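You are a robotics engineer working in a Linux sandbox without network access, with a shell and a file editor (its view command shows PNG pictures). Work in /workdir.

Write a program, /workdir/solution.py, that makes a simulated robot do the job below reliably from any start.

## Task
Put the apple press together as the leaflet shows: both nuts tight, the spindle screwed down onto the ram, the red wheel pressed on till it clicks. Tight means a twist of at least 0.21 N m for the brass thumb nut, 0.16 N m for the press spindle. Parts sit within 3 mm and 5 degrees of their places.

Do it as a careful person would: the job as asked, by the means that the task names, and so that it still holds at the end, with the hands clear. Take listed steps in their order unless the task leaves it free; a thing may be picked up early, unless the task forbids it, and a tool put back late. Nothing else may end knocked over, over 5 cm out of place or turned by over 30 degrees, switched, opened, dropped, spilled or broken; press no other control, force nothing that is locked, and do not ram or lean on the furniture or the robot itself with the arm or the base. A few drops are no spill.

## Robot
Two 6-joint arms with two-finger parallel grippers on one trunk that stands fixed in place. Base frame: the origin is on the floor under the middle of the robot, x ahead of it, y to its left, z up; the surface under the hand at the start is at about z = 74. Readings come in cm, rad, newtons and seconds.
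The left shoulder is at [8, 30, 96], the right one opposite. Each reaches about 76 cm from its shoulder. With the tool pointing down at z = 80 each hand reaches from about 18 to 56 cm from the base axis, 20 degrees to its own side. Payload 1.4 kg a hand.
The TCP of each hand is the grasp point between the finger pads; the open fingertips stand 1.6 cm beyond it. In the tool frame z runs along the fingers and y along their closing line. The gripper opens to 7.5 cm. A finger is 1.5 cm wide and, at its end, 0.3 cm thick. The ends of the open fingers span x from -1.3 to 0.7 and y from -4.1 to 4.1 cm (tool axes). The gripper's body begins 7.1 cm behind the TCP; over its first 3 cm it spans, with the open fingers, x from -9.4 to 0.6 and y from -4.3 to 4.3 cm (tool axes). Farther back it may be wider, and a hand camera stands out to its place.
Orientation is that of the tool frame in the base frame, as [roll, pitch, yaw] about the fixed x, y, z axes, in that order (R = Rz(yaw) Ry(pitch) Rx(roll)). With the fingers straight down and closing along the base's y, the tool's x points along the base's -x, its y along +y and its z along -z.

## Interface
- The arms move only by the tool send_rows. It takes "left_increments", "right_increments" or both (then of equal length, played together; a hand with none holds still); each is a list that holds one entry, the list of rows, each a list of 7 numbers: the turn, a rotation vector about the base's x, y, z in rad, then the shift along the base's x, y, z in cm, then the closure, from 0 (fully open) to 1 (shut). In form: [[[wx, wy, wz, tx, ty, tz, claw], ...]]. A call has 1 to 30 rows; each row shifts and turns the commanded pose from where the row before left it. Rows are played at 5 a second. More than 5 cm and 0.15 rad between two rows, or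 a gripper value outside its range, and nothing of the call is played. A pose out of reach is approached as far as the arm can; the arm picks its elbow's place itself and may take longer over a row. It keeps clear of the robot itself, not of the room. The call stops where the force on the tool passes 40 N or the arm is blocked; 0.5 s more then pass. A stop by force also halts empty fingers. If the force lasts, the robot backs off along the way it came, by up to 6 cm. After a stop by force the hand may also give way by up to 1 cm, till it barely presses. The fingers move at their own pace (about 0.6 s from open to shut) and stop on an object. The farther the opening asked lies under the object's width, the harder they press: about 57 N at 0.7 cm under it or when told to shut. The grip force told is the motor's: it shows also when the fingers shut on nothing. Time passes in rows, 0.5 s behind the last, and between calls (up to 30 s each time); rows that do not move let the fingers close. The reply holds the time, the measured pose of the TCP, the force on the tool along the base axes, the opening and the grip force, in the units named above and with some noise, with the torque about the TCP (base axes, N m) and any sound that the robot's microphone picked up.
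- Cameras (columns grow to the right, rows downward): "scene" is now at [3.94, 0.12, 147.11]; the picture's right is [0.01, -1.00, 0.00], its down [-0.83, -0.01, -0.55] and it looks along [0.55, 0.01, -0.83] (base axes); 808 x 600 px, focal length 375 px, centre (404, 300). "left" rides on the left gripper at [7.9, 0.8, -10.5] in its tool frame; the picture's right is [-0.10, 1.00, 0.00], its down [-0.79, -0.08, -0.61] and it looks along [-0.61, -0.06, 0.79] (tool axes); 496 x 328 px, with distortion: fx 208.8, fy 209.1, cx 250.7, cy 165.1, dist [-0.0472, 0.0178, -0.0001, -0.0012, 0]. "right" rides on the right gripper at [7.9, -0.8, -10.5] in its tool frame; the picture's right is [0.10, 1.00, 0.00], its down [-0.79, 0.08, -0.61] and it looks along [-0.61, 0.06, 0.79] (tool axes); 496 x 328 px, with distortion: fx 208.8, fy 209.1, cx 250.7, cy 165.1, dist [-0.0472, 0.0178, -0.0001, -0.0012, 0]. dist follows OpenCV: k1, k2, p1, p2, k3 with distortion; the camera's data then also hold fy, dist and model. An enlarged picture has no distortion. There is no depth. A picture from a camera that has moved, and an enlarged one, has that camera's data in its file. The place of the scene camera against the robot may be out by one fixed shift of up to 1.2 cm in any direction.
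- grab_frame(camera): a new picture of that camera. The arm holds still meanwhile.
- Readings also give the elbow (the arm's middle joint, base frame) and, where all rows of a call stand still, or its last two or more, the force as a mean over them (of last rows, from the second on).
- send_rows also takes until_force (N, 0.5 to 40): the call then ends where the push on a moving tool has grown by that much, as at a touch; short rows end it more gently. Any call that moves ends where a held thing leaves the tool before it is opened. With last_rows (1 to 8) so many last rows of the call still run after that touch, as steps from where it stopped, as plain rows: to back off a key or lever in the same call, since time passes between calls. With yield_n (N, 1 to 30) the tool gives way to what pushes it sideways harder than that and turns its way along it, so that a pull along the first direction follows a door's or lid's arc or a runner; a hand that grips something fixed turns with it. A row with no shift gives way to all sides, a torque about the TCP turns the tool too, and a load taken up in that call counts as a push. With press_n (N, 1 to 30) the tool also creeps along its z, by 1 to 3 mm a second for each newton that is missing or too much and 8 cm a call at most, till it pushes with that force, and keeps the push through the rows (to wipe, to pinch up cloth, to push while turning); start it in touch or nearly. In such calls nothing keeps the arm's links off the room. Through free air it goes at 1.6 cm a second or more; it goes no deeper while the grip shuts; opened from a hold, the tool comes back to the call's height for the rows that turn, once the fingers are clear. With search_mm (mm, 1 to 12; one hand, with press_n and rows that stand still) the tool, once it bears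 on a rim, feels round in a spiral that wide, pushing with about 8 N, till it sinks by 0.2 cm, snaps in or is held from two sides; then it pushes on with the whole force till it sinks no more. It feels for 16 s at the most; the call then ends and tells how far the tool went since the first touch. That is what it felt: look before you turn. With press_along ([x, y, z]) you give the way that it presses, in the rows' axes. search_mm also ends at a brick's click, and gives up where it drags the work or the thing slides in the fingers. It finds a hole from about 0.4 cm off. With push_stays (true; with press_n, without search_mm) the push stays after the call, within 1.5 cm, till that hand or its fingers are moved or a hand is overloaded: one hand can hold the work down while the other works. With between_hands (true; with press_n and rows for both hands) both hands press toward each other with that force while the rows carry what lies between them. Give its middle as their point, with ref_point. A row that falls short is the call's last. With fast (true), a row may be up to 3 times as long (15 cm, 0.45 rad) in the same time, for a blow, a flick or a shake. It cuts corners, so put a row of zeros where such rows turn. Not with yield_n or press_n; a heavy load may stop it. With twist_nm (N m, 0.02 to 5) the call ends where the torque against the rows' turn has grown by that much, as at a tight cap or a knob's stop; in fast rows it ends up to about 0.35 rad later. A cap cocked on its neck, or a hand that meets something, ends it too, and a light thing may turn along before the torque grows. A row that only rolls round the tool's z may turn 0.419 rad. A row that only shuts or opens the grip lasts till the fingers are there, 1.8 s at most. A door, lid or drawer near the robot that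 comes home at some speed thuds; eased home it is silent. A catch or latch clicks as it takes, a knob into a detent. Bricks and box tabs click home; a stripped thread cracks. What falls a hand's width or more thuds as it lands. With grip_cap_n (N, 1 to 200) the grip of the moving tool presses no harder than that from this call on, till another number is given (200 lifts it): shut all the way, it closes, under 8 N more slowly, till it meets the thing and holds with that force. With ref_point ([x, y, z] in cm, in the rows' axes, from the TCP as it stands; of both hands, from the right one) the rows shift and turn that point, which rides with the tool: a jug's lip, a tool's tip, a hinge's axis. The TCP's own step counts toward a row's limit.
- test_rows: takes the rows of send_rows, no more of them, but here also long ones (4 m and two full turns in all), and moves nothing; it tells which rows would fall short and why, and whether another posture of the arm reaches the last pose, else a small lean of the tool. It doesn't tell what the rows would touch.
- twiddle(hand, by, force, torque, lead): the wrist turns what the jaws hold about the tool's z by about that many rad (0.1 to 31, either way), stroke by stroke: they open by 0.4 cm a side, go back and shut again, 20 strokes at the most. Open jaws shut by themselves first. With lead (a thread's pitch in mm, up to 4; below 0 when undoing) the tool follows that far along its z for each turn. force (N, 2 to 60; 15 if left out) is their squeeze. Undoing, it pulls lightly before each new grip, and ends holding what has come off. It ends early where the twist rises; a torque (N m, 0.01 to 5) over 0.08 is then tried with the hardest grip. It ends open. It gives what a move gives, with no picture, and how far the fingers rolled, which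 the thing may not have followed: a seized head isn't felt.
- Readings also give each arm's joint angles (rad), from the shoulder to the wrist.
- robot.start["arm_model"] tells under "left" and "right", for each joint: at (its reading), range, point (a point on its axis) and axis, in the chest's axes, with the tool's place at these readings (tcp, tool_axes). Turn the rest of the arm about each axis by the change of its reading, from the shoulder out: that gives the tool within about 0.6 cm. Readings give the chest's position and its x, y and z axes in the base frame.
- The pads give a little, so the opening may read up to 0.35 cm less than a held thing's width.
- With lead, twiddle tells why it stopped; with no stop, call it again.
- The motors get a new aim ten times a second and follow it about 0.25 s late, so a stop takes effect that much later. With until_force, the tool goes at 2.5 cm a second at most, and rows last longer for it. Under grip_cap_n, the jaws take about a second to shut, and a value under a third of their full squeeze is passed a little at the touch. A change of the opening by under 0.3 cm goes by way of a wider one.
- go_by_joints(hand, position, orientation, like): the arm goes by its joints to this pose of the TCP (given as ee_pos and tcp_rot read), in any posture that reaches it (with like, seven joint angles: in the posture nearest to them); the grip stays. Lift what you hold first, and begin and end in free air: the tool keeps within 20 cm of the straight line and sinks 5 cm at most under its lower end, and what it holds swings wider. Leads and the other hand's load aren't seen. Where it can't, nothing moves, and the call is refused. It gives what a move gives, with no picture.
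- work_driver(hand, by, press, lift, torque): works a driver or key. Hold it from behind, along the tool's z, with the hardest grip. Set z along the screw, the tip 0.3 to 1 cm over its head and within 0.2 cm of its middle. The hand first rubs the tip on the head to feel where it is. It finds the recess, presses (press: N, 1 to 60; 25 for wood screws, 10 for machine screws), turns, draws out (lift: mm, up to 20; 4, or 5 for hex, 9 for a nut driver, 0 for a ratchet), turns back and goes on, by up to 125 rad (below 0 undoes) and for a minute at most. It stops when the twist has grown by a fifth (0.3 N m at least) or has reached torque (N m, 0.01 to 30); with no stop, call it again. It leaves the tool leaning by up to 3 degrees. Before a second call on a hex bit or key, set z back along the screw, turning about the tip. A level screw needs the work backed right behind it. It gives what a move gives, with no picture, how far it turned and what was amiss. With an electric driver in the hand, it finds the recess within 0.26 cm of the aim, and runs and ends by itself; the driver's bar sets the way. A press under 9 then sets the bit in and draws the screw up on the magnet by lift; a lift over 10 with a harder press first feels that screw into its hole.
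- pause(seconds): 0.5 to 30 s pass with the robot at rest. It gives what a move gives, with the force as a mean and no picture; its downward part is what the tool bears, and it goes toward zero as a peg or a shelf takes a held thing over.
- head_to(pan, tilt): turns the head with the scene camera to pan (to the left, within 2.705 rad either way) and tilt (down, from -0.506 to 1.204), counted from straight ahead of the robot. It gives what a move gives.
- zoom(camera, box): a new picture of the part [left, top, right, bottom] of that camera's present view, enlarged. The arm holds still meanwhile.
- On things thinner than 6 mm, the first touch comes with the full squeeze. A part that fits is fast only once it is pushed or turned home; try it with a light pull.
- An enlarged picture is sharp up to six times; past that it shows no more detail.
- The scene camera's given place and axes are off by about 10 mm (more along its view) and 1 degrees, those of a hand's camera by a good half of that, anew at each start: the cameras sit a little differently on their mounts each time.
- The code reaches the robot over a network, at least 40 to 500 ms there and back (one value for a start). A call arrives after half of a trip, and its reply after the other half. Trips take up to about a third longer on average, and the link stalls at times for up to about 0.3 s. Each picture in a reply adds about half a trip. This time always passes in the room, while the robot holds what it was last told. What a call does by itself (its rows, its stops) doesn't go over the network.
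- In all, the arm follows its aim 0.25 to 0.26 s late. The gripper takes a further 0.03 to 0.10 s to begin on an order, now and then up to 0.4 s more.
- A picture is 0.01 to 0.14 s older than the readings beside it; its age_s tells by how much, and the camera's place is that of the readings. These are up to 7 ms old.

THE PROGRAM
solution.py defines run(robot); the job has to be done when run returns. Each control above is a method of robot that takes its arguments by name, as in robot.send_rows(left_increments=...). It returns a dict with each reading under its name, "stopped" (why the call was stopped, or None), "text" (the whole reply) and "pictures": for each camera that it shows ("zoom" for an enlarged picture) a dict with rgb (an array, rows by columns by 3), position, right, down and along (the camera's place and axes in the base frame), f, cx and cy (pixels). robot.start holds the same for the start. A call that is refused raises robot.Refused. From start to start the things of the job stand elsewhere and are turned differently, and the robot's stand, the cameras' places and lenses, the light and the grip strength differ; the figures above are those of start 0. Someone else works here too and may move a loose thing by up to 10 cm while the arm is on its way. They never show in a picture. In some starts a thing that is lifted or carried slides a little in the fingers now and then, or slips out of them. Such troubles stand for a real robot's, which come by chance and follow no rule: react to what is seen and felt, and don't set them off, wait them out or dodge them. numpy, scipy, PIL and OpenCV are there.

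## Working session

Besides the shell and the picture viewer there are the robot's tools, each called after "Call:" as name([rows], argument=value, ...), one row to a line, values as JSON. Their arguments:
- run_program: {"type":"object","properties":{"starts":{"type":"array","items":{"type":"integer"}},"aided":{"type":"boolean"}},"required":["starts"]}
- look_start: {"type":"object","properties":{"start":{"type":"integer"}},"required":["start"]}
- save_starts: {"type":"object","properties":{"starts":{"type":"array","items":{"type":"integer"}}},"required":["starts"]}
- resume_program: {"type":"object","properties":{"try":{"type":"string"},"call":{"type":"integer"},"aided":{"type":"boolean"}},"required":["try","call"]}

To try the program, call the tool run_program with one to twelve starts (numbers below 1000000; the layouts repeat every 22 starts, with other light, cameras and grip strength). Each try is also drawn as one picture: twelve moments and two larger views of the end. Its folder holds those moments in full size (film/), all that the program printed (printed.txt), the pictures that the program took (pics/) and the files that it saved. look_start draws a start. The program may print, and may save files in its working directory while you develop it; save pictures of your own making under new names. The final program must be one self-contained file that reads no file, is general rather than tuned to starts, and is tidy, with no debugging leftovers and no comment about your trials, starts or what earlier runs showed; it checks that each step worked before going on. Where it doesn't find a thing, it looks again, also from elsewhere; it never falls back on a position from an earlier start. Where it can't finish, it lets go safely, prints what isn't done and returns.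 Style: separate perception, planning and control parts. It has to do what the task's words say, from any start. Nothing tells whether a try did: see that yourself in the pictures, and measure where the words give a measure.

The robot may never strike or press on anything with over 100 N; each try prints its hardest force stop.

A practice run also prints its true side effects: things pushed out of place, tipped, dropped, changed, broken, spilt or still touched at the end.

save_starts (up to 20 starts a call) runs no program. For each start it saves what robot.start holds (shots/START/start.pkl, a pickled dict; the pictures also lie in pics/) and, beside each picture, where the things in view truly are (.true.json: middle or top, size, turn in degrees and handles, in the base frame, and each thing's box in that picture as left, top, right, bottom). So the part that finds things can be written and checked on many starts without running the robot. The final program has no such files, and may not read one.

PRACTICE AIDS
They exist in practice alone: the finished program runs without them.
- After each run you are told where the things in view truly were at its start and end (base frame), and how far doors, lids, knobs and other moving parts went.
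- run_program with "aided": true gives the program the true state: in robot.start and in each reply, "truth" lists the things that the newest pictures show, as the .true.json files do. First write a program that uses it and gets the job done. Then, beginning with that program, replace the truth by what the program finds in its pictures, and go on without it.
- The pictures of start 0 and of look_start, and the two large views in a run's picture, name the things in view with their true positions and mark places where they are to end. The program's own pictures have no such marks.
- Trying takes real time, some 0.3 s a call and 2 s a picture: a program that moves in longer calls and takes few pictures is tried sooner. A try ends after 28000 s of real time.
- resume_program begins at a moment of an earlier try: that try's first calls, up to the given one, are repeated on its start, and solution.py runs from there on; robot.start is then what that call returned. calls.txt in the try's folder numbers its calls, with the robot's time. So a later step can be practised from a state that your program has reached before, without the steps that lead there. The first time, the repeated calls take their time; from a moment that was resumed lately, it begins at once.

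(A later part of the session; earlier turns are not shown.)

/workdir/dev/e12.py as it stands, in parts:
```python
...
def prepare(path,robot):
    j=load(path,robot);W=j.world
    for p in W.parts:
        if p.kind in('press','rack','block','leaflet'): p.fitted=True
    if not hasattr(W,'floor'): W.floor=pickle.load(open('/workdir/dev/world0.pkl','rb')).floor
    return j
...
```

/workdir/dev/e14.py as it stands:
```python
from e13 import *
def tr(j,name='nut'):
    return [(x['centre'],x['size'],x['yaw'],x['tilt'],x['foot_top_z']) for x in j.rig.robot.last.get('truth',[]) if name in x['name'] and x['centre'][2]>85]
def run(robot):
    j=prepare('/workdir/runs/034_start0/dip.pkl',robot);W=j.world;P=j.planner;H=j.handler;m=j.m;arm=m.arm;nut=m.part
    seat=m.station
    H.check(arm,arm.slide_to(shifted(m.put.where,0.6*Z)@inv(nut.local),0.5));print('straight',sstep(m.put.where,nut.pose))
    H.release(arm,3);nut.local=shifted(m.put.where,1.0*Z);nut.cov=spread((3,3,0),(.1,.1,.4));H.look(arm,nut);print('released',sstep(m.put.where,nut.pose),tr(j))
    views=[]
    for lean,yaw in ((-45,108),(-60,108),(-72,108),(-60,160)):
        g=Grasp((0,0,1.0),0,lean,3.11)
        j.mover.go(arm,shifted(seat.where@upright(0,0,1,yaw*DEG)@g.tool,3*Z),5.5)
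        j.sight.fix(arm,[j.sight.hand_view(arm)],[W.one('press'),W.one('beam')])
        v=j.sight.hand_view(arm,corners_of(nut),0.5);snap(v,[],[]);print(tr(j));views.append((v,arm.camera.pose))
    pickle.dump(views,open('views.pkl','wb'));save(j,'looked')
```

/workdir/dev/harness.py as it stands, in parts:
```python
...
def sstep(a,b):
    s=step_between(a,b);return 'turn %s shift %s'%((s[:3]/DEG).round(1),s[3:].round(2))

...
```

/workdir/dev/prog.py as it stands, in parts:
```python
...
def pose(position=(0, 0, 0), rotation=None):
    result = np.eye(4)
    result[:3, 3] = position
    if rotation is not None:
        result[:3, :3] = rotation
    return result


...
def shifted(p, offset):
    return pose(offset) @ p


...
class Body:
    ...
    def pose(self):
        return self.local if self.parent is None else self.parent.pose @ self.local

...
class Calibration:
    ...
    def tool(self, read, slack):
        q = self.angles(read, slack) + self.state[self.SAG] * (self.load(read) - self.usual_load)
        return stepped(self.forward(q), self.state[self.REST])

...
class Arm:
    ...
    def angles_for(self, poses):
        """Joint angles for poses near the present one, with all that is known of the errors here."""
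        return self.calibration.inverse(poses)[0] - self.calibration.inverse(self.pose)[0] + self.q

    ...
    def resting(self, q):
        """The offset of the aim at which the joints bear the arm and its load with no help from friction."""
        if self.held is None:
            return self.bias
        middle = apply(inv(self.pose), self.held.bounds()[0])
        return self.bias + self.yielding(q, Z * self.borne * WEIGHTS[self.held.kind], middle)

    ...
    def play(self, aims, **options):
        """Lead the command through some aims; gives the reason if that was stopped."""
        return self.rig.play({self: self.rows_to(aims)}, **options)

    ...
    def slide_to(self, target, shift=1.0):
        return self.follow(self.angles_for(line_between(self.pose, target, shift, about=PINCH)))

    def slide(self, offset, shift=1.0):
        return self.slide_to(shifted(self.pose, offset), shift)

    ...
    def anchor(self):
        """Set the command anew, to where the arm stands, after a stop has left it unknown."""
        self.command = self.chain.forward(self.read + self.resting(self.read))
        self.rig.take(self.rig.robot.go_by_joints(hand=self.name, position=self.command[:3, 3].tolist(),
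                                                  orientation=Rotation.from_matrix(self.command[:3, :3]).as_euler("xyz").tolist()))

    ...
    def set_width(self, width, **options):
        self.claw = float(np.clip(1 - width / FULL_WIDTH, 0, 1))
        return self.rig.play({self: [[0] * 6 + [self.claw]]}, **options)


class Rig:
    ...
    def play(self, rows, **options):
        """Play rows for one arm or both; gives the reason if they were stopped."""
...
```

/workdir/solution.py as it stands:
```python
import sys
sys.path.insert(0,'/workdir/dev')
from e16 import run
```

```bash
cd /workdir; cat runs/037_start0/log.txt | grep -v fix | cut -c1-190
```

```text
K 0 15 nut turn [-0. -0. -0.] shift [ 0.04 -0.01  0.02] [([52.0, -10.8, 95.0], [3.1, 3.1, 1.7], 151.0, 0, [94.1, 95.8])]
  shut Tz 0.02 F [-3.2  0.4  0.4] lead [ 0.   0.4  0.1 -0.1  0.5 -0.2] w 2.94 g 16
  cmd -9.0 turned -9.0 [ 0.03 -0.09  1.05] Tz 0.11 F [ 8.3 -0.9  2.2] lead [ 0.4 -0.9  0.4 -0.3 -1.   0.4] w 2.85 g 11 None [148.0] []
  cmd -17.9 turned -18.0 [-0.01 -0.09  1.05] Tz 0.12 F [ 9.2 -0.8  1.5] lead [ 0.4 -0.9  0.4 -0.2 -0.9  0.3] w 2.85 g 11 None [139.0] []
  cmd -26.9 turned -26.6 [-0.06 -0.09  1.02] Tz 0.06 F [4.7 0.2 1.4] lead [ 0.4 -1.   0.7 -0.7 -1.   0.6] w 2.85 g 11 None [130.0] []
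  cmd -35.9 turned -35.4 [-0.07 -0.08  1.02] Tz 0.03 F [5.2 1.1 0.7] lead [ 0.5 -1.   0.5 -0.3 -1.2  0.7] w 2.85 g 11 None [122.0] []
  cmd -44.9 turned -44.8 [-0.11 -0.08  1.02] Tz 0.12 F [6.2 0.  0.5] lead [ 0.3 -0.7  0.2  0.1 -0.7  0.3] w 2.85 g 11 None [113.0] []
  cmd -53.9 turned -53.6 [-0.13 -0.07  1.  ] Tz 0.15 F [ 4.  -1.   1.3] lead [ 0.3 -0.8  0.3 -0.1 -0.7  0.5] w 2.85 g 11 None [104.0] []
  cmd -62.9 turned -62.0 [-0.17 -0.07  0.98] Tz 0.16 F [4.6 0.1 0.7] lead [ 0.4 -0.8  0.4 -0.3 -1.2  1. ] w 2.85 g 11 None [96.0] []
  cmd -71.9 turned -70.8 [-0.17 -0.02  1.01] Tz 0.34 F [-4.9 -4.8 -3.5] lead [ 0.2  0.3 -1.   1.2 -1.   1.3] w 2.88 g 13 None [89.0] []
  cmd -80.9 turned -79.8 [-0.08  0.04  0.97] Tz 0.34 F [-5.5 -5.2 -0.7] lead [ 0.2  0.8 -0.9  1.4 -0.8  1.5] w 2.98 g 18 None [87.0] []
  cmd -89.9 turned -88.4 [-0.01  0.04  1.  ] Tz 0.30 F [-2.  -3.3 -0.5] lead [ 0.4  0.9 -1.2  2.  -1.3  1.7] w 3.04 g 16 None [87.0] []
  cmd -98.9 turned -97.8 [0.19 0.04 0.99] Tz 0.29 F [-1.9 -3.  -1.6] lead [ 0.4  0.7 -1.1  2.5 -0.9  1.6] w 3.04 g 16 None [86.0] []
  cmd -107.9 turned -107.9 [ 0.18 -0.    1.02] Tz 0.13 F [-4.1 -6.1 -2.4] lead [ 0.3  0.5 -0.5  1.5 -0.1  0.5] w 2.98 g 12 None [86.0] []
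  cmd -116.9 turned -116.4 [-0.03  0.06  1.02] Tz 0.21 F [-2.8 -4.4 -1.1] lead [ 0.1  0.9 -0.8  1.3 -0.2  1.1] w 2.85 g 13 None [86.0] []
  cmd -126.0 turned -124.7 [-0.1   0.11  1.03] Tz 0.31 F [ 1.  -1.   0.6] lead [ 0.2  1.2 -0.9  1.4 -0.7  1.9] w 2.94 g 18 None [86.0] []
  cmd -132.0 turned -130.9 [-0.12  0.1   1.  ] Tz 0.20 F [-3.3 -5.6  1.1] lead [ 0.   1.2 -1.2  1.6 -0.2  1.9] w 3.01 g 17 None [85.0] []
checkpoint k0 call 824
K 1 15 nut turn [-0.  0.  0.] shift [ 0.05 -0.02 -0.  ] [([52.0, -10.8, 94.9], [3.1, 3.1, 1.7], 85.0, 0, [94.1, 95.8])]
  shut Tz 0.01 F [ 0.3 -0.8  1.3] lead [ 0.   0.7 -0.5  0.5  0.1 -0.3] w 3.07 g 13
  cmd -8.9 turned -8.7 [0.08 0.13 1.11] Tz 0.15 F [ 9.7 -1.2  1.2] lead [ 0.2 -0.8  0.2  0.2 -1.1  0.4] w 3.07 g 14 None [85.0] []
  cmd -17.9 turned -18.0 [0.06 0.01 1.12] Tz 0.08 F [5.7 0.4 0.3] lead [ 0.4 -0.6 -0.2  0.8 -1.1 -0. ] w 2.98 g 9 None [85.0] []
  cmd -26.9 turned -26.9 [-0.08 -0.13  1.06] Tz 0.12 F [ 5.  -1.6  0.2] lead [ 0.4 -0.8  0.3 -0.3 -0.9  0.2] w 2.85 g 10 None [85.0] []
  cmd -35.8 turned -34.9 [-0.01  0.03  1.04] Tz 0.40 F [ 0.9 -0.4 -0.7] lead [ 0.3 -0.9  0.2  0.3 -1.2  1.1] w 2.94 g 16 None [85.0] []
  cmd -44.8 turned -43.7 [0.03 0.05 1.06] Tz 0.24 F [ 4.6 -0.2  0. ] lead [ 0.3 -1.1  0.6  0.  -1.3  1.3] w 3.04 g 18 None [85.0] []
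  cmd -53.8 turned -53.0 [0.18 0.17 1.08] Tz 0.29 F [ 7.5  1.1 -0.7] lead [ 0.2 -1.1  0.1  1.4 -1.2  0.7] w 3.04 g 17 None [84.0] []
  cmd -62.8 turned -62.2 [0.36 0.21 1.1 ] Tz 0.17 F [ 6.4  1.4 -1. ] lead [ 0.1 -1.4  0.3  1.7 -0.7  0.7] w 3.01 g 14 None [84.0] []
  cmd -71.8 turned -71.7 [0.19 0.11 1.  ] Tz 0.06 F [ 0.7 -0.6 -1.9] lead [ 0.1 -0.1 -0.8  2.1 -0.2  0.4] w 2.85 g 14 None [84.0] []
  cmd -80.8 turned -79.1 [0.04 0.03 1.07] Tz 0.28 F [-0.9 -1.7 -0.3] lead [ 0.4  0.8 -1.   1.8 -1.6  1.9] w 2.91 g 17 None [84.0] []
  cmd -89.8 turned -88.3 [-0.05  0.03  1.05] Tz 0.26 F [-3.6 -3.7  0.4] lead [ 0.2  0.9 -1.   1.6 -1.1  1.9] w 3.01 g 17 None [84.0] []
  cmd -98.9 turned -97.9 [0.13 0.04 1.08] Tz 0.38 F [-4.5 -5.5  0.1] lead [ 0.3  0.7 -0.8  1.8 -0.8  1.3] w 3.04 g 18 None [84.0] []
  cmd -107.9 turned -107.8 [ 0.3  -0.02  1.09] Tz 0.31 F [-5.4 -6.  -0.7] lead [ 0.3  0.6 -0.8  2.2 -0.2  0.7] w 3.01 g 15 None [84.0] []
  cmd -116.9 turned -116.9 [ 0.1  -0.01  1.12] Tz 0.02 F [-2.9 -3.9 -0.7] lead [ 0.1  0.9 -1.   1.8  0.   0.5] w 2.88 g 14 None [84.0] []
  cmd -125.9 turned -125.0 [-0.05  0.06  1.11] Tz 0.30 F [-5.  -7.  -0.5] lead [ 0.1  1.  -0.8  1.4 -0.3  1.7] w 2.94 g 18 None [83.0] []
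  cmd -132.0 turned -131.0 [-0.13  0.09  1.12] Tz 0.13 F [-3.3 -6.2 -0.5] lead [-0.1  1.2 -1.1  1.5 -0.1  1.6] w 3.01 g 18 None [83.0] []
checkpoint k1 call 846
K 2 22 nut turn [ 0. -0. -0.] shift [ 0.03 -0.02  0.  ] [([52.0, -10.8, 94.9], [3.1, 3.1, 1.7], 83.0, 0, [94.1, 95.8])]
  shut Tz 0.11 F [ 2.4 -0.5  1.2] lead [ 0.3  0.4 -0.1  0.1  0.1  0. ] w 3.01 g 22
  cmd -2.9 turned -2.7 [0.09 0.02 0.95] Tz 0.13 F [ 9.2 -1.7  1.9] lead [ 0.3 -1.   0.7 -0.5 -0.8  0.7] w 3.01 g 22 None [81.0] []
  cmd -5.8 turned -5.5 [0.05 0.07 0.96] Tz 0.16 F [ 9.  -0.6  1.3] lead [ 0.2 -0.9  0.5 -0.3 -0.9  0.6] w 3.01 g 22 None [78.0] []
  cmd -8.6 turned -8.2 [0.05 0.07 0.96] Tz 0.17 F [ 8.  -0.3  1.9] lead [ 0.3 -0.9  0.3 -0.  -1.1  0.7] w 3.04 g 22 None [76.0] []
  cmd -11.5 turned -11.3 [0.03 0.07 0.96] Tz 0.18 F [ 8.1 -0.8  0.9] lead [ 0.4 -0.6 -0.4  0.9 -1.2  0.2] w 3.04 g 22 None [73.0] []
  cmd -14.3 turned -13.9 [0.03 0.11 0.99] Tz 0.36 F [ 9.8 -0.4  0.2] lead [ 0.3 -0.8 -0.   0.5 -1.2  0.5] w 3.04 g 24 None [73.0] []
  cmd -17.1 turned -16.5 [0.07 0.12 0.98] Tz 0.33 F [ 7.7 -0.4  0.3] lead [ 0.4 -1.   0.3  0.4 -1.5  0.8] w 3.04 g 22 None [73.0] []
  cmd -20.0 turned -19.4 [0.11 0.2  0.97] Tz 0.20 F [ 7.2 -0.1  0.1] lead [ 0.3 -1.1  0.4  0.5 -1.3  0.6] w 3.04 g 24 None [72.0] []
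  cmd -22.8 turned -22.2 [0.12 0.1  0.98] Tz 0.29 F [10.2  0.6  0.4] lead [ 0.4 -1.1  0.4  0.4 -1.4  0.7] w 3.04 g 22 None [72.0] []
  cmd -25.7 turned -25.4 [0.07 0.09 0.98] Tz 0.14 F [ 6.1  0.6 -0.7] lead [ 0.3 -1.   0.3  0.4 -1.   0.4] w 3.01 g 22 None [72.0] []
  cmd -28.5 turned -28.4 [0.01 0.06 0.96] Tz 0.09 F [ 6.8 -0.2  0.9] lead [ 0.3 -0.7 -0.3  1.2 -1.   0.1] w 2.98 g 20 None [72.0] []
  cmd -31.4 turned -31.4 [-0.02 -0.01  0.97] Tz 0.05 F [6.5 1.2 0.6] lead [ 0.3 -0.7 -0.1  0.7 -0.6  0.2] w 2.98 g 19 None [72.0] []
  cmd -34.2 turned -34.3 [-0.05 -0.02  0.96] Tz -0.01 F [5.  0.9 1. ] lead [ 0.3 -0.7 -0.2  0.8 -0.7  0.1] w 2.91 g 21 None [72.0] []
  cmd -37.1 turned -36.9 [-0.01 -0.02  0.97] Tz 0.14 F [ 5.8  0.6 -0.1] lead [ 0.4 -0.9  0.2  0.3 -0.9  0.3] w 2.88 g 19 None [72.0] []
  cmd -39.9 turned -39.7 [-0.06 -0.01  0.98] Tz 0.33 F [10.5  1.3  0.5] lead [ 0.4 -0.8 -0.   0.6 -1.   0.4] w 2.85 g 23 None [72.0] []
checkpoint k2 call 867
K 3 35 nut turn [-0.  0.  0.] shift [ 0.04 -0.03 -0.01] [([52.0, -10.8, 94.9], [3.1, 3.1, 1.7], 72.0, 0, [94.1, 95.8])]
  shut Tz 0.06 F [ 4.6 -1.4  3.2] lead [ 0.1  0.5 -0.2  0.4  0.2 -0.5] w 2.88 g 30
  cmd -2.8 turned -2.2 [0.09 0.08 1.22] Tz 0.30 F [ 7.5 -1.   1.9] lead [ 0.3 -1.   0.6 -0.8 -0.9  1.5] w 2.91 g 33 None [72.0] []
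  cmd -5.7 turned -4.9 [0.07 0.05 1.25] Tz 0.38 F [ 9.5 -2.2  2. ] lead [ 0.4 -0.7  0.  -0.2 -1.3  1.6] w 2.94 g 35 None [72.0] []
  cmd -8.5 turned -7.9 [0.02 0.07 1.28] Tz 0.64 F [11.8 -1.3  2.1] lead [ 0.4 -0.5 -0.3  0.2 -1.3  1.2] w 2.98 g 36 None [72.0] []
  cmd -11.4 turned -10.7 [0.02 0.08 1.29] Tz 0.65 F [12.2 -2.5  0.7] lead [ 0.5 -0.6 -0.3  0.5 -1.8  1.1] w 2.98 g 38 None [72.0] []
  cmd -14.2 turned -13.3 [0.06 0.11 1.3 ] Tz 0.31 F [ 7.  -1.4  0.4] lead [ 0.4 -0.9  0.3 -0.1 -1.6  1.3] w 3.01 g 33 None [72.0] []
  cmd -17.1 turned -16.5 [0.06 0.15 1.31] Tz 0.28 F [ 6.5 -1.5  0.4] lead [ 0.4 -0.7 -0.1  0.5 -1.5  0.6] w 3.01 g 34 None [72.0] []
  cmd -19.9 turned -19.2 [0.05 0.15 1.32] Tz 0.26 F [ 7.  -0.6  0.9] lead [ 0.4 -0.8  0.2  0.3 -1.6  0.8] w 3.01 g 34 None [72.0] []
  cmd -22.8 turned -22.2 [0.08 0.15 1.35] Tz 0.27 F [ 5. -1.  1.] lead [ 0.3 -0.8  0.3  0.3 -1.3  0.5] w 3.01 g 33 None [72.0] []
  cmd -25.6 turned -24.8 [0.13 0.19 1.36] Tz 0.21 F [ 5.8 -0.2  0.4] lead [ 0.3 -1.1  0.7 -0.1 -1.5  0.8] w 2.98 g 33 None [72.0] []
  cmd -28.5 turned -28.1 [0.09 0.13 1.36] Tz 0.17 F [ 7.7 -0.5  0.9] lead [ 0.3 -0.7  0.   0.8 -1.2  0.4] w 2.98 g 31 None [72.0] []
  cmd -31.3 turned -30.6 [0.06 0.1  1.34] Tz 0.05 F [5.  0.5 0. ] lead [ 0.3 -1.   0.7 -0.3 -1.2  0.8] w 2.94 g 30 None [72.0] []
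  cmd -34.2 turned -33.9 [0.03 0.06 1.34] Tz 0.04 F [ 4.  -0.4  0.5] lead [ 0.4 -0.7  0.1  0.5 -1.1  0.2] w 2.88 g 32 None [72.0] []
  cmd -37.0 turned -37.1 [0.01 0.04 1.34] Tz -0.03 F [ 4.1 -0.4  1.2] lead [ 0.2 -0.7  0.4 -0.  -0.6  0. ] w 2.85 g 30 None [72.0] []
  cmd -39.9 turned -39.7 [-0.03  0.03  1.34] Tz 0.29 F [6.  0.1 0.8] lead [ 0.3 -0.6 -0.   0.5 -1.   0.1] w 2.82 g 32 None [72.0] []
checkpoint k3 call 888
K 4 200 nut turn [-0. -0. -0.] shift [ 0.05 -0.02 -0.01] [([52.0, -10.8, 94.9], [3.1, 3.1, 1.7], 72.0, 0, [94.1, 95.8])]
  shut Tz 0.26 F [-2.6 -1.   0.7] lead [ 0.3  0.6 -0.4  0.3  0.3 -0.3] w 2.85 g 56
  cmd -2.9 turned -2.2 [ 0.09 -0.02  1.03] Tz 0.43 F [ 8.5 -1.1  2.4] lead [ 0.3 -1.   0.7 -0.7 -0.9  1.3] w 2.85 g 57 None [70.0] []
  cmd -5.7 turned -4.6 [ 0.08 -0.02  1.03] Tz 0.59 F [ 7.6 -2.7  2.3] lead [ 0.4 -1.1  0.7 -0.7 -1.6  2.1] w 2.85 g 56 None [67.0] []
  cmd -8.6 turned -7.1 [0.06 0.   1.01] Tz 0.61 F [ 8.  -2.1  1.4] lead [ 0.5 -1.1  0.4 -0.4 -2.   2.5] w 2.85 g 57 None [65.0] []
  cmd -11.4 turned -10.0 [ 0.04 -0.04  1.03] Tz 0.65 F [ 7.9 -3.3  2.5] lead [ 0.5 -0.8  0.1 -0.  -1.7  2.4] w 2.88 g 57 None [64.0] []
  cmd -14.3 turned -12.2 [ 0.02 -0.1   1.03] Tz 0.65 F [ 7.1 -2.5  1.1] lead [ 0.6 -1.3  0.8 -1.1 -2.1  3.3] w 2.91 g 57 None [64.0] []
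  cmd -17.1 turned -15.3 [-0.   -0.13  1.05] Tz 1.00 F [10.3 -2.6  1.2] lead [ 0.7 -1.   0.4 -0.5 -2.1  2.9] w 2.94 g 57 None [62.0] []
  cmd -20.0 turned -18.2 [-0.01 -0.05  1.02] Tz 0.58 F [ 6.8 -1.6  0.4] lead [ 0.5 -1.1  0.6 -0.6 -1.8  2.6] w 2.98 g 57 None [62.0] []
  cmd -22.8 turned -21.2 [0.05 0.   1.04] Tz 0.65 F [ 8.6 -1.4  0.7] lead [ 0.5 -1.   0.1  0.6 -2.   2.1] w 2.98 g 57 None [62.0] []
  cmd -25.7 turned -24.1 [-0.04 -0.05  1.03] Tz 0.44 F [ 5.6 -1.  -0.4] lead [ 0.5 -1.   0.4 -0.2 -1.7  2.1] w 3.01 g 57 None [62.0] []
  cmd -28.5 turned -26.9 [-0.05 -0.12  1.  ] Tz 0.38 F [ 6.3 -1.3  0.4] lead [ 0.6 -1.1  0.5 -0.3 -1.9  2.1] w 3.01 g 57 None [62.0] []
  cmd -31.4 turned -30.4 [-0.11 -0.18  1.02] Tz 0.34 F [ 3.6 -0.2 -0.5] lead [ 0.5 -0.7  0.1  0.  -1.3  1.5] w 3.01 g 57 None [62.0] []
  cmd -34.2 turned -33.1 [-0.15 -0.19  1.02] Tz 0.37 F [ 6.6 -1.2  0.2] lead [ 0.7 -0.8  0.1 -0.  -1.7  1.5] w 3.01 g 57 None [62.0] []
  cmd -37.1 turned -36.3 [-0.14 -0.14  1.04] Tz 0.33 F [9.2 0.8 1.1] lead [ 0.4 -0.9  0.6 -0.6 -1.2  1.2] w 2.98 g 57 None [62.0] []
  cmd -39.9 turned -39.2 [-0.11 -0.08  1.02] Tz 0.22 F [ 5.2 -0.1  0.9] lead [ 0.4 -0.8  0.1  0.3 -1.2  0.9] w 2.94 g 57 None [62.0] []
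checkpoint k4 call 909
[([52.0, -10.8, 94.9], [3.1, 3.1, 1.7], 62.0, 0, [94.1, 95.8])]
```

```bash
cd /workdir; cat > dev/e17.py <<'E'
from e15 import *
def settle(arm,goal,trim):
    aim=goal+arm.resting(goal)+trim
    lead=arm.FRICTION*(0,1,1,0,0,0);lift=DEG*np.array([0,.8,.7,0,0,0]);shake=DEG*np.array([.5,0,0,1,1,1])
    aims=[aim+shake*s+lead*l-lift*u for s,l,u in zip((1.1,-1,.9,-.8,.7,-.6,.5,-.4,.3,0),(-1,-1,-1,1,1,1,1,1,1,1),(1,1,1,.9,.7,.5,.3,.15,0,0))]
    return arm.play(aims)
def run(robot):
    j=prepare('/workdir/runs/037_start0/k4.pkl',robot);W=j.world;P=j.planner;H=j.handler;m=j.m;arm=m.arm;nut=m.part
    arm.set_width(5.2,grip_cap_n=200)
    arm.slide(4*Z);rg=np.random.default_rng(0)
    for arm,p,az,lean in ((arm,(50,-12,103),20,50),(arm,(40,-40,86),-10,10),(arm,(62,-35,84),0,45),(arm,(45,-5,101),60,40),(j.rig.left,(40,48,84),20,15),(j.rig.left,(56,25,86),-20,40),(j.rig.left,(50,5,104),-40,55)):
        T=tool(p,az,lean);j.mover.go(arm,shifted(T,3*Z));arm.anchor();trim=np.zeros(6)
        for rep in range(2):
            T=shifted(T,rg.normal(0,.6,3));arm.slide_to(T,.7);print('slide ',sstep(arm.pose@pose(PINCH),T@pose(PINCH)))
            for k in range(3):
                goal=arm.angles_for(T[None])[0];settle(arm,goal,trim);miss=goal-arm.q;trim=trim+miss*(1,1,1,.6,.6,.6)
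                print('   settle',sstep(arm.pose@pose(PINCH),T@pose(PINCH)),'miss',(miss/DEG).round(2),'trim',(trim/DEG).round(1))
E
sed -i 's/from e16 import run/from e17 import run/' solution.py
```

```text
(no output)
```

Call:
resume_program(try="037_start0", call=909)

```text
start 0: the program ran to its end; ended at 1776 s after 73 calls; force stops 0; side effects: none; picture: runs/038_start0/film.png
truly, at the start (base frame, cm): oak stave middle [34.3, 33.3, 79.6], turned -90.0 degrees; oak stave middle [34.3, 29.1, 79.6], turned -90.0 degrees; oak stave middle [34.3, 24.9, 79.6], turned -90.0 degrees; oak stave middle [34.3, 20.7, 79.6], turned -90.0 degrees; oak stave middle [39.5, 33.3, 79.6], turned -90.0 degrees; oak stave middle [39.5, 29.1, 79.6], turned -90.0 degrees; oak stave middle [39.5, 24.9, 79.6], turned -90.0 degrees; oak stave middle [39.5, 20.7, 79.6], turned -90.0 degrees; oak stave middle [44.7, 33.3, 79.6], turned -90.0 degrees; oak stave middle [44.7, 29.1, 79.6], turned -90.0 degrees; oak stave middle [44.7, 24.9, 79.6], turned -90.0 degrees; oak stave middle [44.7, 20.7, 79.6], turned -90.0 degrees; black hoop middle [58.7, 24.9, 74.8], turned 89.0 degrees; flanged hoop middle [63.2, -29.2, 74.8], turned 173.0 degrees; pressing ram middle [40.4, -19.7, 78.9], turned 99.0 degrees; cross beam middle [30.8, -25.8, 75.6], turned -90.0 degrees
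truly, at the end (base frame, cm): oak stave middle [47.2, 2.8, 83.0], turned -120.0 degrees; oak stave middle [52.0, 5.6, 83.0], turned 180.0 degrees; oak stave middle [49.2, -4.8, 83.0], turned 150.0 degrees; oak stave middle [56.8, -2.8, 83.0], turned -120.0 degrees; oak stave middle [54.8, 4.9, 83.0], turned -30.0 degrees; oak stave middle [56.9, 2.8, 83.0], turned -60.0 degrees; oak stave middle [47.2, -2.8, 83.0], turned 120.0 degrees; oak stave middle [54.8, -4.8, 83.0], turned -150.0 degrees; oak stave middle [46.4, 0.0, 83.0], turned -90.0 degrees; oak stave middle [43.5, 12.2, 75.2], turned 175.0 degrees; black hoop middle [52.2, 0.0, 80.8], turned 0.0 degrees; flanged hoop middle [52.1, 0.1, 87.4], turned 180.0 degrees; pressing ram middle [52.2, 0.1, 84.9], turned 111.0 degrees; cross beam middle [52.0, -0.1, 93.1], turned -90.0 degrees; brass thumb nut middle [52.0, -10.8, 94.9], turned 62.0 degrees; brass thumb nut middle [47.9, -35.8, 74.8], turned -45.0 degrees
```

```bash
cd /workdir; cat runs/038_start0/log.txt | grep -v fix | cut -c1-190
```

```text
slide  turn [-0.   0.   0.1] shift [0.02 0.04 0.17]
   settle turn [ 0.3 -0.3  0.2] shift [-0.07  0.05  0.2 ] miss [ 0.01 -0.39  0.23 -0.22  0.2   0.02] trim [ 0.  -0.4  0.2 -0.1  0.1  0. ]
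   settle turn [-0.  -0.  -0.1] shift [0.08 0.02 0.08] miss [ 0.03  0.16 -0.35  0.17 -0.14  0.1 ] trim [ 0.  -0.2 -0.1 -0.   0.   0.1]
   settle turn [ 0.1 -0.2 -0. ] shift [0.01 0.01 0.13] miss [ 0.02 -0.16  0.04 -0.12 -0.03  0.04] trim [ 0.1 -0.4 -0.1 -0.1  0.   0.1]
slide  turn [ 0.1 -0.4 -0.1] shift [ 0.06 -0.01  0.18]
   settle turn [-0.1  0.1 -0. ] shift [ 0.01 -0.06 -0.04] miss [-0.06  0.08 -0.08  0.15 -0.01 -0.04] trim [ 0.  -0.3 -0.2 -0.   0.   0.1]
   settle turn [-0.2  0.5 -0. ] shift [-0.06 -0.08 -0.25] miss [-0.07  0.23 -0.06  0.39  0.03 -0.01] trim [-0.1 -0.1 -0.2  0.2  0.   0.1]
   settle turn [ 0.2 -0.4 -0. ] shift [0.03 0.01 0.19] miss [-0.01 -0.24  0.12 -0.31  0.02  0.04] trim [-0.1 -0.3 -0.1  0.   0.   0.1]
slide  turn [ 0.1 -0.  -0.1] shift [-0.05 -0.09  0.03]
   settle turn [-0.1 -0.2 -0.4] shift [ 0.   -0.05  0.11] miss [-0.09 -0.28  0.13 -0.1  -0.06  0.29] trim [-0.1 -0.3  0.1 -0.1 -0.   0.2]
   settle turn [-0.1 -0.2  0. ] shift [ 0.05 -0.02 -0.04] miss [-0.   -0.09  0.23 -0.4  -0.01 -0.02] trim [-0.1 -0.4  0.4 -0.3 -0.   0.2]
   settle turn [ 0.  -0.3  0. ] shift [ 0.12 -0.03  0.11] miss [-0.04 -0.08 -0.16 -0.01  0.09 -0.05] trim [-0.1 -0.5  0.2 -0.3  0.   0.1]
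slide  turn [-0.  -0.4 -0.1] shift [-0.09 -0.06  0.12]
   settle turn [-0.   0.2  0.1] shift [ 0.    0.   -0.01] miss [ 0.05  0.14 -0.18  0.18 -0.07 -0.04] trim [-0.1 -0.3  0.  -0.2 -0.   0.1]
   settle turn [-0.   0.2  0.2] shift [-0.04  0.01 -0.04] miss [ 0.04  0.08 -0.01  0.09 -0.05 -0.15] trim [-0.  -0.2  0.  -0.1 -0.1  0. ]
   settle turn [-0.  -0.1  0. ] shift [0.09 0.01 0.07] miss [ 0.04  0.04 -0.22  0.11  0.02 -0.  ] trim [ 0.  -0.2 -0.2 -0.1 -0.   0. ]
slide  turn [ 0.  -0.1 -0.1] shift [-0.04 -0.   -0.05]
   settle turn [ 0.2 -0.2  0.3] shift [0.02 0.07 0.05] miss [-0.04 -0.08  0.14 -0.22  0.36 -0.07] trim [-0.  -0.1  0.1 -0.1  0.2 -0. ]
   settle turn [-0.1 -0.1 -0.1] shift [ 0.08 -0.07  0.05] miss [-0.02  0.08 -0.23  0.08 -0.12  0.02] trim [-0.1 -0.  -0.1 -0.1  0.1 -0. ]
   settle turn [ 0.1  0.2 -0.1] shift [-0.09  0.02 -0.11] miss [-0.02  0.05  0.06  0.11  0.05  0.1 ] trim [-0.1  0.1 -0.  -0.   0.2  0. ]
slide  turn [ 0.  -0.3 -0.3] shift [-0.   -0.14  0.38]
   settle turn [ 0.  -0.1 -0.3] shift [ 0.1  -0.14  0.18] miss [-0.12 -0.05 -0.34  0.28 -0.06  0.13] trim [-0.2  0.  -0.4  0.2  0.1  0.1]
   settle turn [0.  0.4 0. ] shift [-0.18 -0.01 -0.21] miss [-0.03  0.05  0.23  0.09  0.02 -0.06] trim [-0.2  0.1 -0.1  0.2  0.2  0.1]
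   settle turn [ 0.1 -0.   0.1] shift [0.01 0.02 0.07] miss [-0.04 -0.08 -0.03  0.07  0.18  0.04] trim [-0.3 -0.  -0.2  0.3  0.3  0.1]
slide  turn [ 0.1  0.1 -0.2] shift [ 0.05 -0.03  0.05]
   settle turn [ 0.1 -0.2 -0. ] shift [ 0.02 -0.05  0.08] miss [-0.08 -0.24  0.23 -0.24  0.05 -0.03] trim [-0.1 -0.2  0.2 -0.1  0.  -0. ]
   settle turn [ 0.2 -0.2  0.1] shift [0.07 0.05 0.11] miss [-0.03  0.02 -0.19 -0.05  0.12 -0.03] trim [-0.1 -0.2  0.  -0.2  0.1 -0. ]
   settle turn [-0.   0.3 -0.1] shift [-0.07 -0.04 -0.03] miss [-0.03  0.   -0.02  0.22  0.05  0.17] trim [-0.1 -0.2  0.  -0.   0.1  0.1]
slide  turn [ 0.1 -0.1 -0.1] shift [-0.02 -0.04  0.15]
   settle turn [ 0.2 -0.3  0.1] shift [0.12 0.06 0.12] miss [-0.02 -0.   -0.12 -0.23  0.05 -0.08] trim [-0.2 -0.2 -0.1 -0.2  0.2  0. ]
   settle turn [-0.   0.1  0. ] shift [-0.03  0.01 -0.05] miss [0.02 0.04 0.03 0.02 0.02 0.01] trim [-0.1 -0.2 -0.1 -0.2  0.2  0. ]
   settle turn [-0.2  0.  -0.1] shift [-0.05  0.    0.05] miss [ 0.14 -0.02 -0.15  0.23 -0.32  0.12] trim [-0.  -0.2 -0.2 -0.  -0.   0.1]
slide  turn [-0.  -0.1 -0.2] shift [ 0.16 -0.12  0.07]
   settle turn [ 0.1 -0.1 -0.3] shift [ 0.09 -0.07  0.04] miss [-0.2  -0.06  0.   -0.07  0.06  0.11] trim [-0.2 -0.1  0.  -0.   0.   0.1]
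   settle turn [-0.1 -0.1 -0. ] shift [ 0.04 -0.05  0.07] miss [-0.03 -0.04 -0.13  0.19 -0.14 -0.03] trim [-0.2 -0.1 -0.1  0.1 -0.   0. ]
   settle turn [-0.  -0.1 -0.1] shift [0.02 0.02 0.  ] miss [ 0.04  0.01 -0.01 -0.05 -0.09  0.11] trim [-0.2 -0.1 -0.1  0.  -0.1  0.1]
slide  turn [ 0.4 -0.1  0.4] shift [0.09 0.19 0.3 ]
   settle turn [-0.1  0.   0. ] shift [-0.07 -0.01 -0.01] miss [ 0.06 -0.05  0.11  0.01 -0.05  0.04] trim [-0.1 -0.1 -0.   0.1 -0.1  0.1]
   settle turn [ 0.1 -0.4  0.2] shift [0.19 0.13 0.15] miss [ 0.08 -0.07 -0.25 -0.13 -0.06 -0.14] trim [-0.  -0.2 -0.3 -0.  -0.2  0.1]
   settle turn [-0.1  0.2  0.1] shift [-0.03  0.04 -0.09] miss [ 0.06  0.22 -0.1   0.06  0.05 -0.06] trim [ 0.  -0.  -0.4  0.  -0.1  0. ]
slide  turn [ 0.  -0.3 -0.1] shift [ 0.03 -0.13 -0.03]
   settle turn [-0.1 -0.1 -0.3] shift [ 0.   -0.19  0.05] miss [-0.18 -0.06  0.02 -0.05 -0.14  0.06] trim [-0.2 -0.1  0.  -0.  -0.1  0. ]
   settle turn [-0.1 -0.1  0.1] shift [ 0.04 -0.03  0.18] miss [-0.03 -0.18 -0.13  0.17  0.03 -0.12] trim [-0.2 -0.2 -0.1  0.1 -0.1 -0. ]
   settle turn [ 0.   0.3 -0.2] shift [-0.02 -0.06 -0.17] miss [-0.05  0.3  -0.19  0.2  -0.08  0.13] trim [-0.3  0.1 -0.3  0.2 -0.1  0. ]
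slide  turn [-0.  -0.4  0.3] shift [0.25 0.11 0.24]
   settle turn [-0.1 -0.1  0.3] shift [-0.03  0.14  0.06] miss [ 0.17 -0.21  0.25 -0.16  0.01 -0.13] trim [-0.1 -0.1 -0.1  0.1 -0.1 -0. ]
   settle turn [-0.   0.3  0. ] shift [-0.03  0.1  -0.21] miss [ 0.13  0.3  -0.1   0.11 -0.08  0.05] trim [ 0.   0.2 -0.2  0.2 -0.2 -0. ]
   settle turn [-0.  -0.2  0.2] shift [0.08 0.04 0.11] miss [ 0.03 -0.07 -0.06 -0.08  0.09 -0.12] trim [ 0.1  0.1 -0.2  0.1 -0.1 -0.1]
slide  turn [-0.2 -0.1 -0.2] shift [-0.07 -0.21 -0.04]
   settle turn [-0.2 -0.2 -0.3] shift [-0.08 -0.18  0.12] miss [-0.18 -0.11  0.02 -0.15 -0.14 -0.03] trim [-0.2 -0.1  0.  -0.1 -0.1 -0. ]
   settle turn [-0.1 -0.1  0.1] shift [ 0.02 -0.03  0.13] miss [-0.06 -0.03 -0.17  0.05  0.15 -0.12] trim [-0.2 -0.1 -0.1 -0.1  0.  -0.1]
   settle turn [-0.   0.1  0. ] shift [-0.04 -0.01 -0.05] miss [-0.01  0.    0.03  0.07 -0.03 -0.09] trim [-0.2 -0.1 -0.1 -0.  -0.  -0.1]
slide  turn [-0.1  0.1 -0.4] shift [-0.19 -0.17  0.07]
   settle turn [ 0.   0.3 -0. ] shift [-0.03  0.06 -0.17] miss [ 0.09  0.07  0.13  0.07 -0.16 -0.  ] trim [-0.2 -0.1  0.   0.  -0.1 -0.1]
   settle turn [ 0.  -0.1  0.1] shift [0.02 0.08 0.04] miss [ 0.07 -0.08  0.03  0.02  0.03  0.04] trim [-0.1 -0.2  0.   0.  -0.1 -0.1]
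   settle turn [-0.2 -0.2 -0.1] shift [ 0.1  -0.03  0.14] miss [ 0.09  0.06 -0.22 -0.09 -0.22  0.11] trim [ 0.  -0.1 -0.2 -0.  -0.2 -0.1]
```

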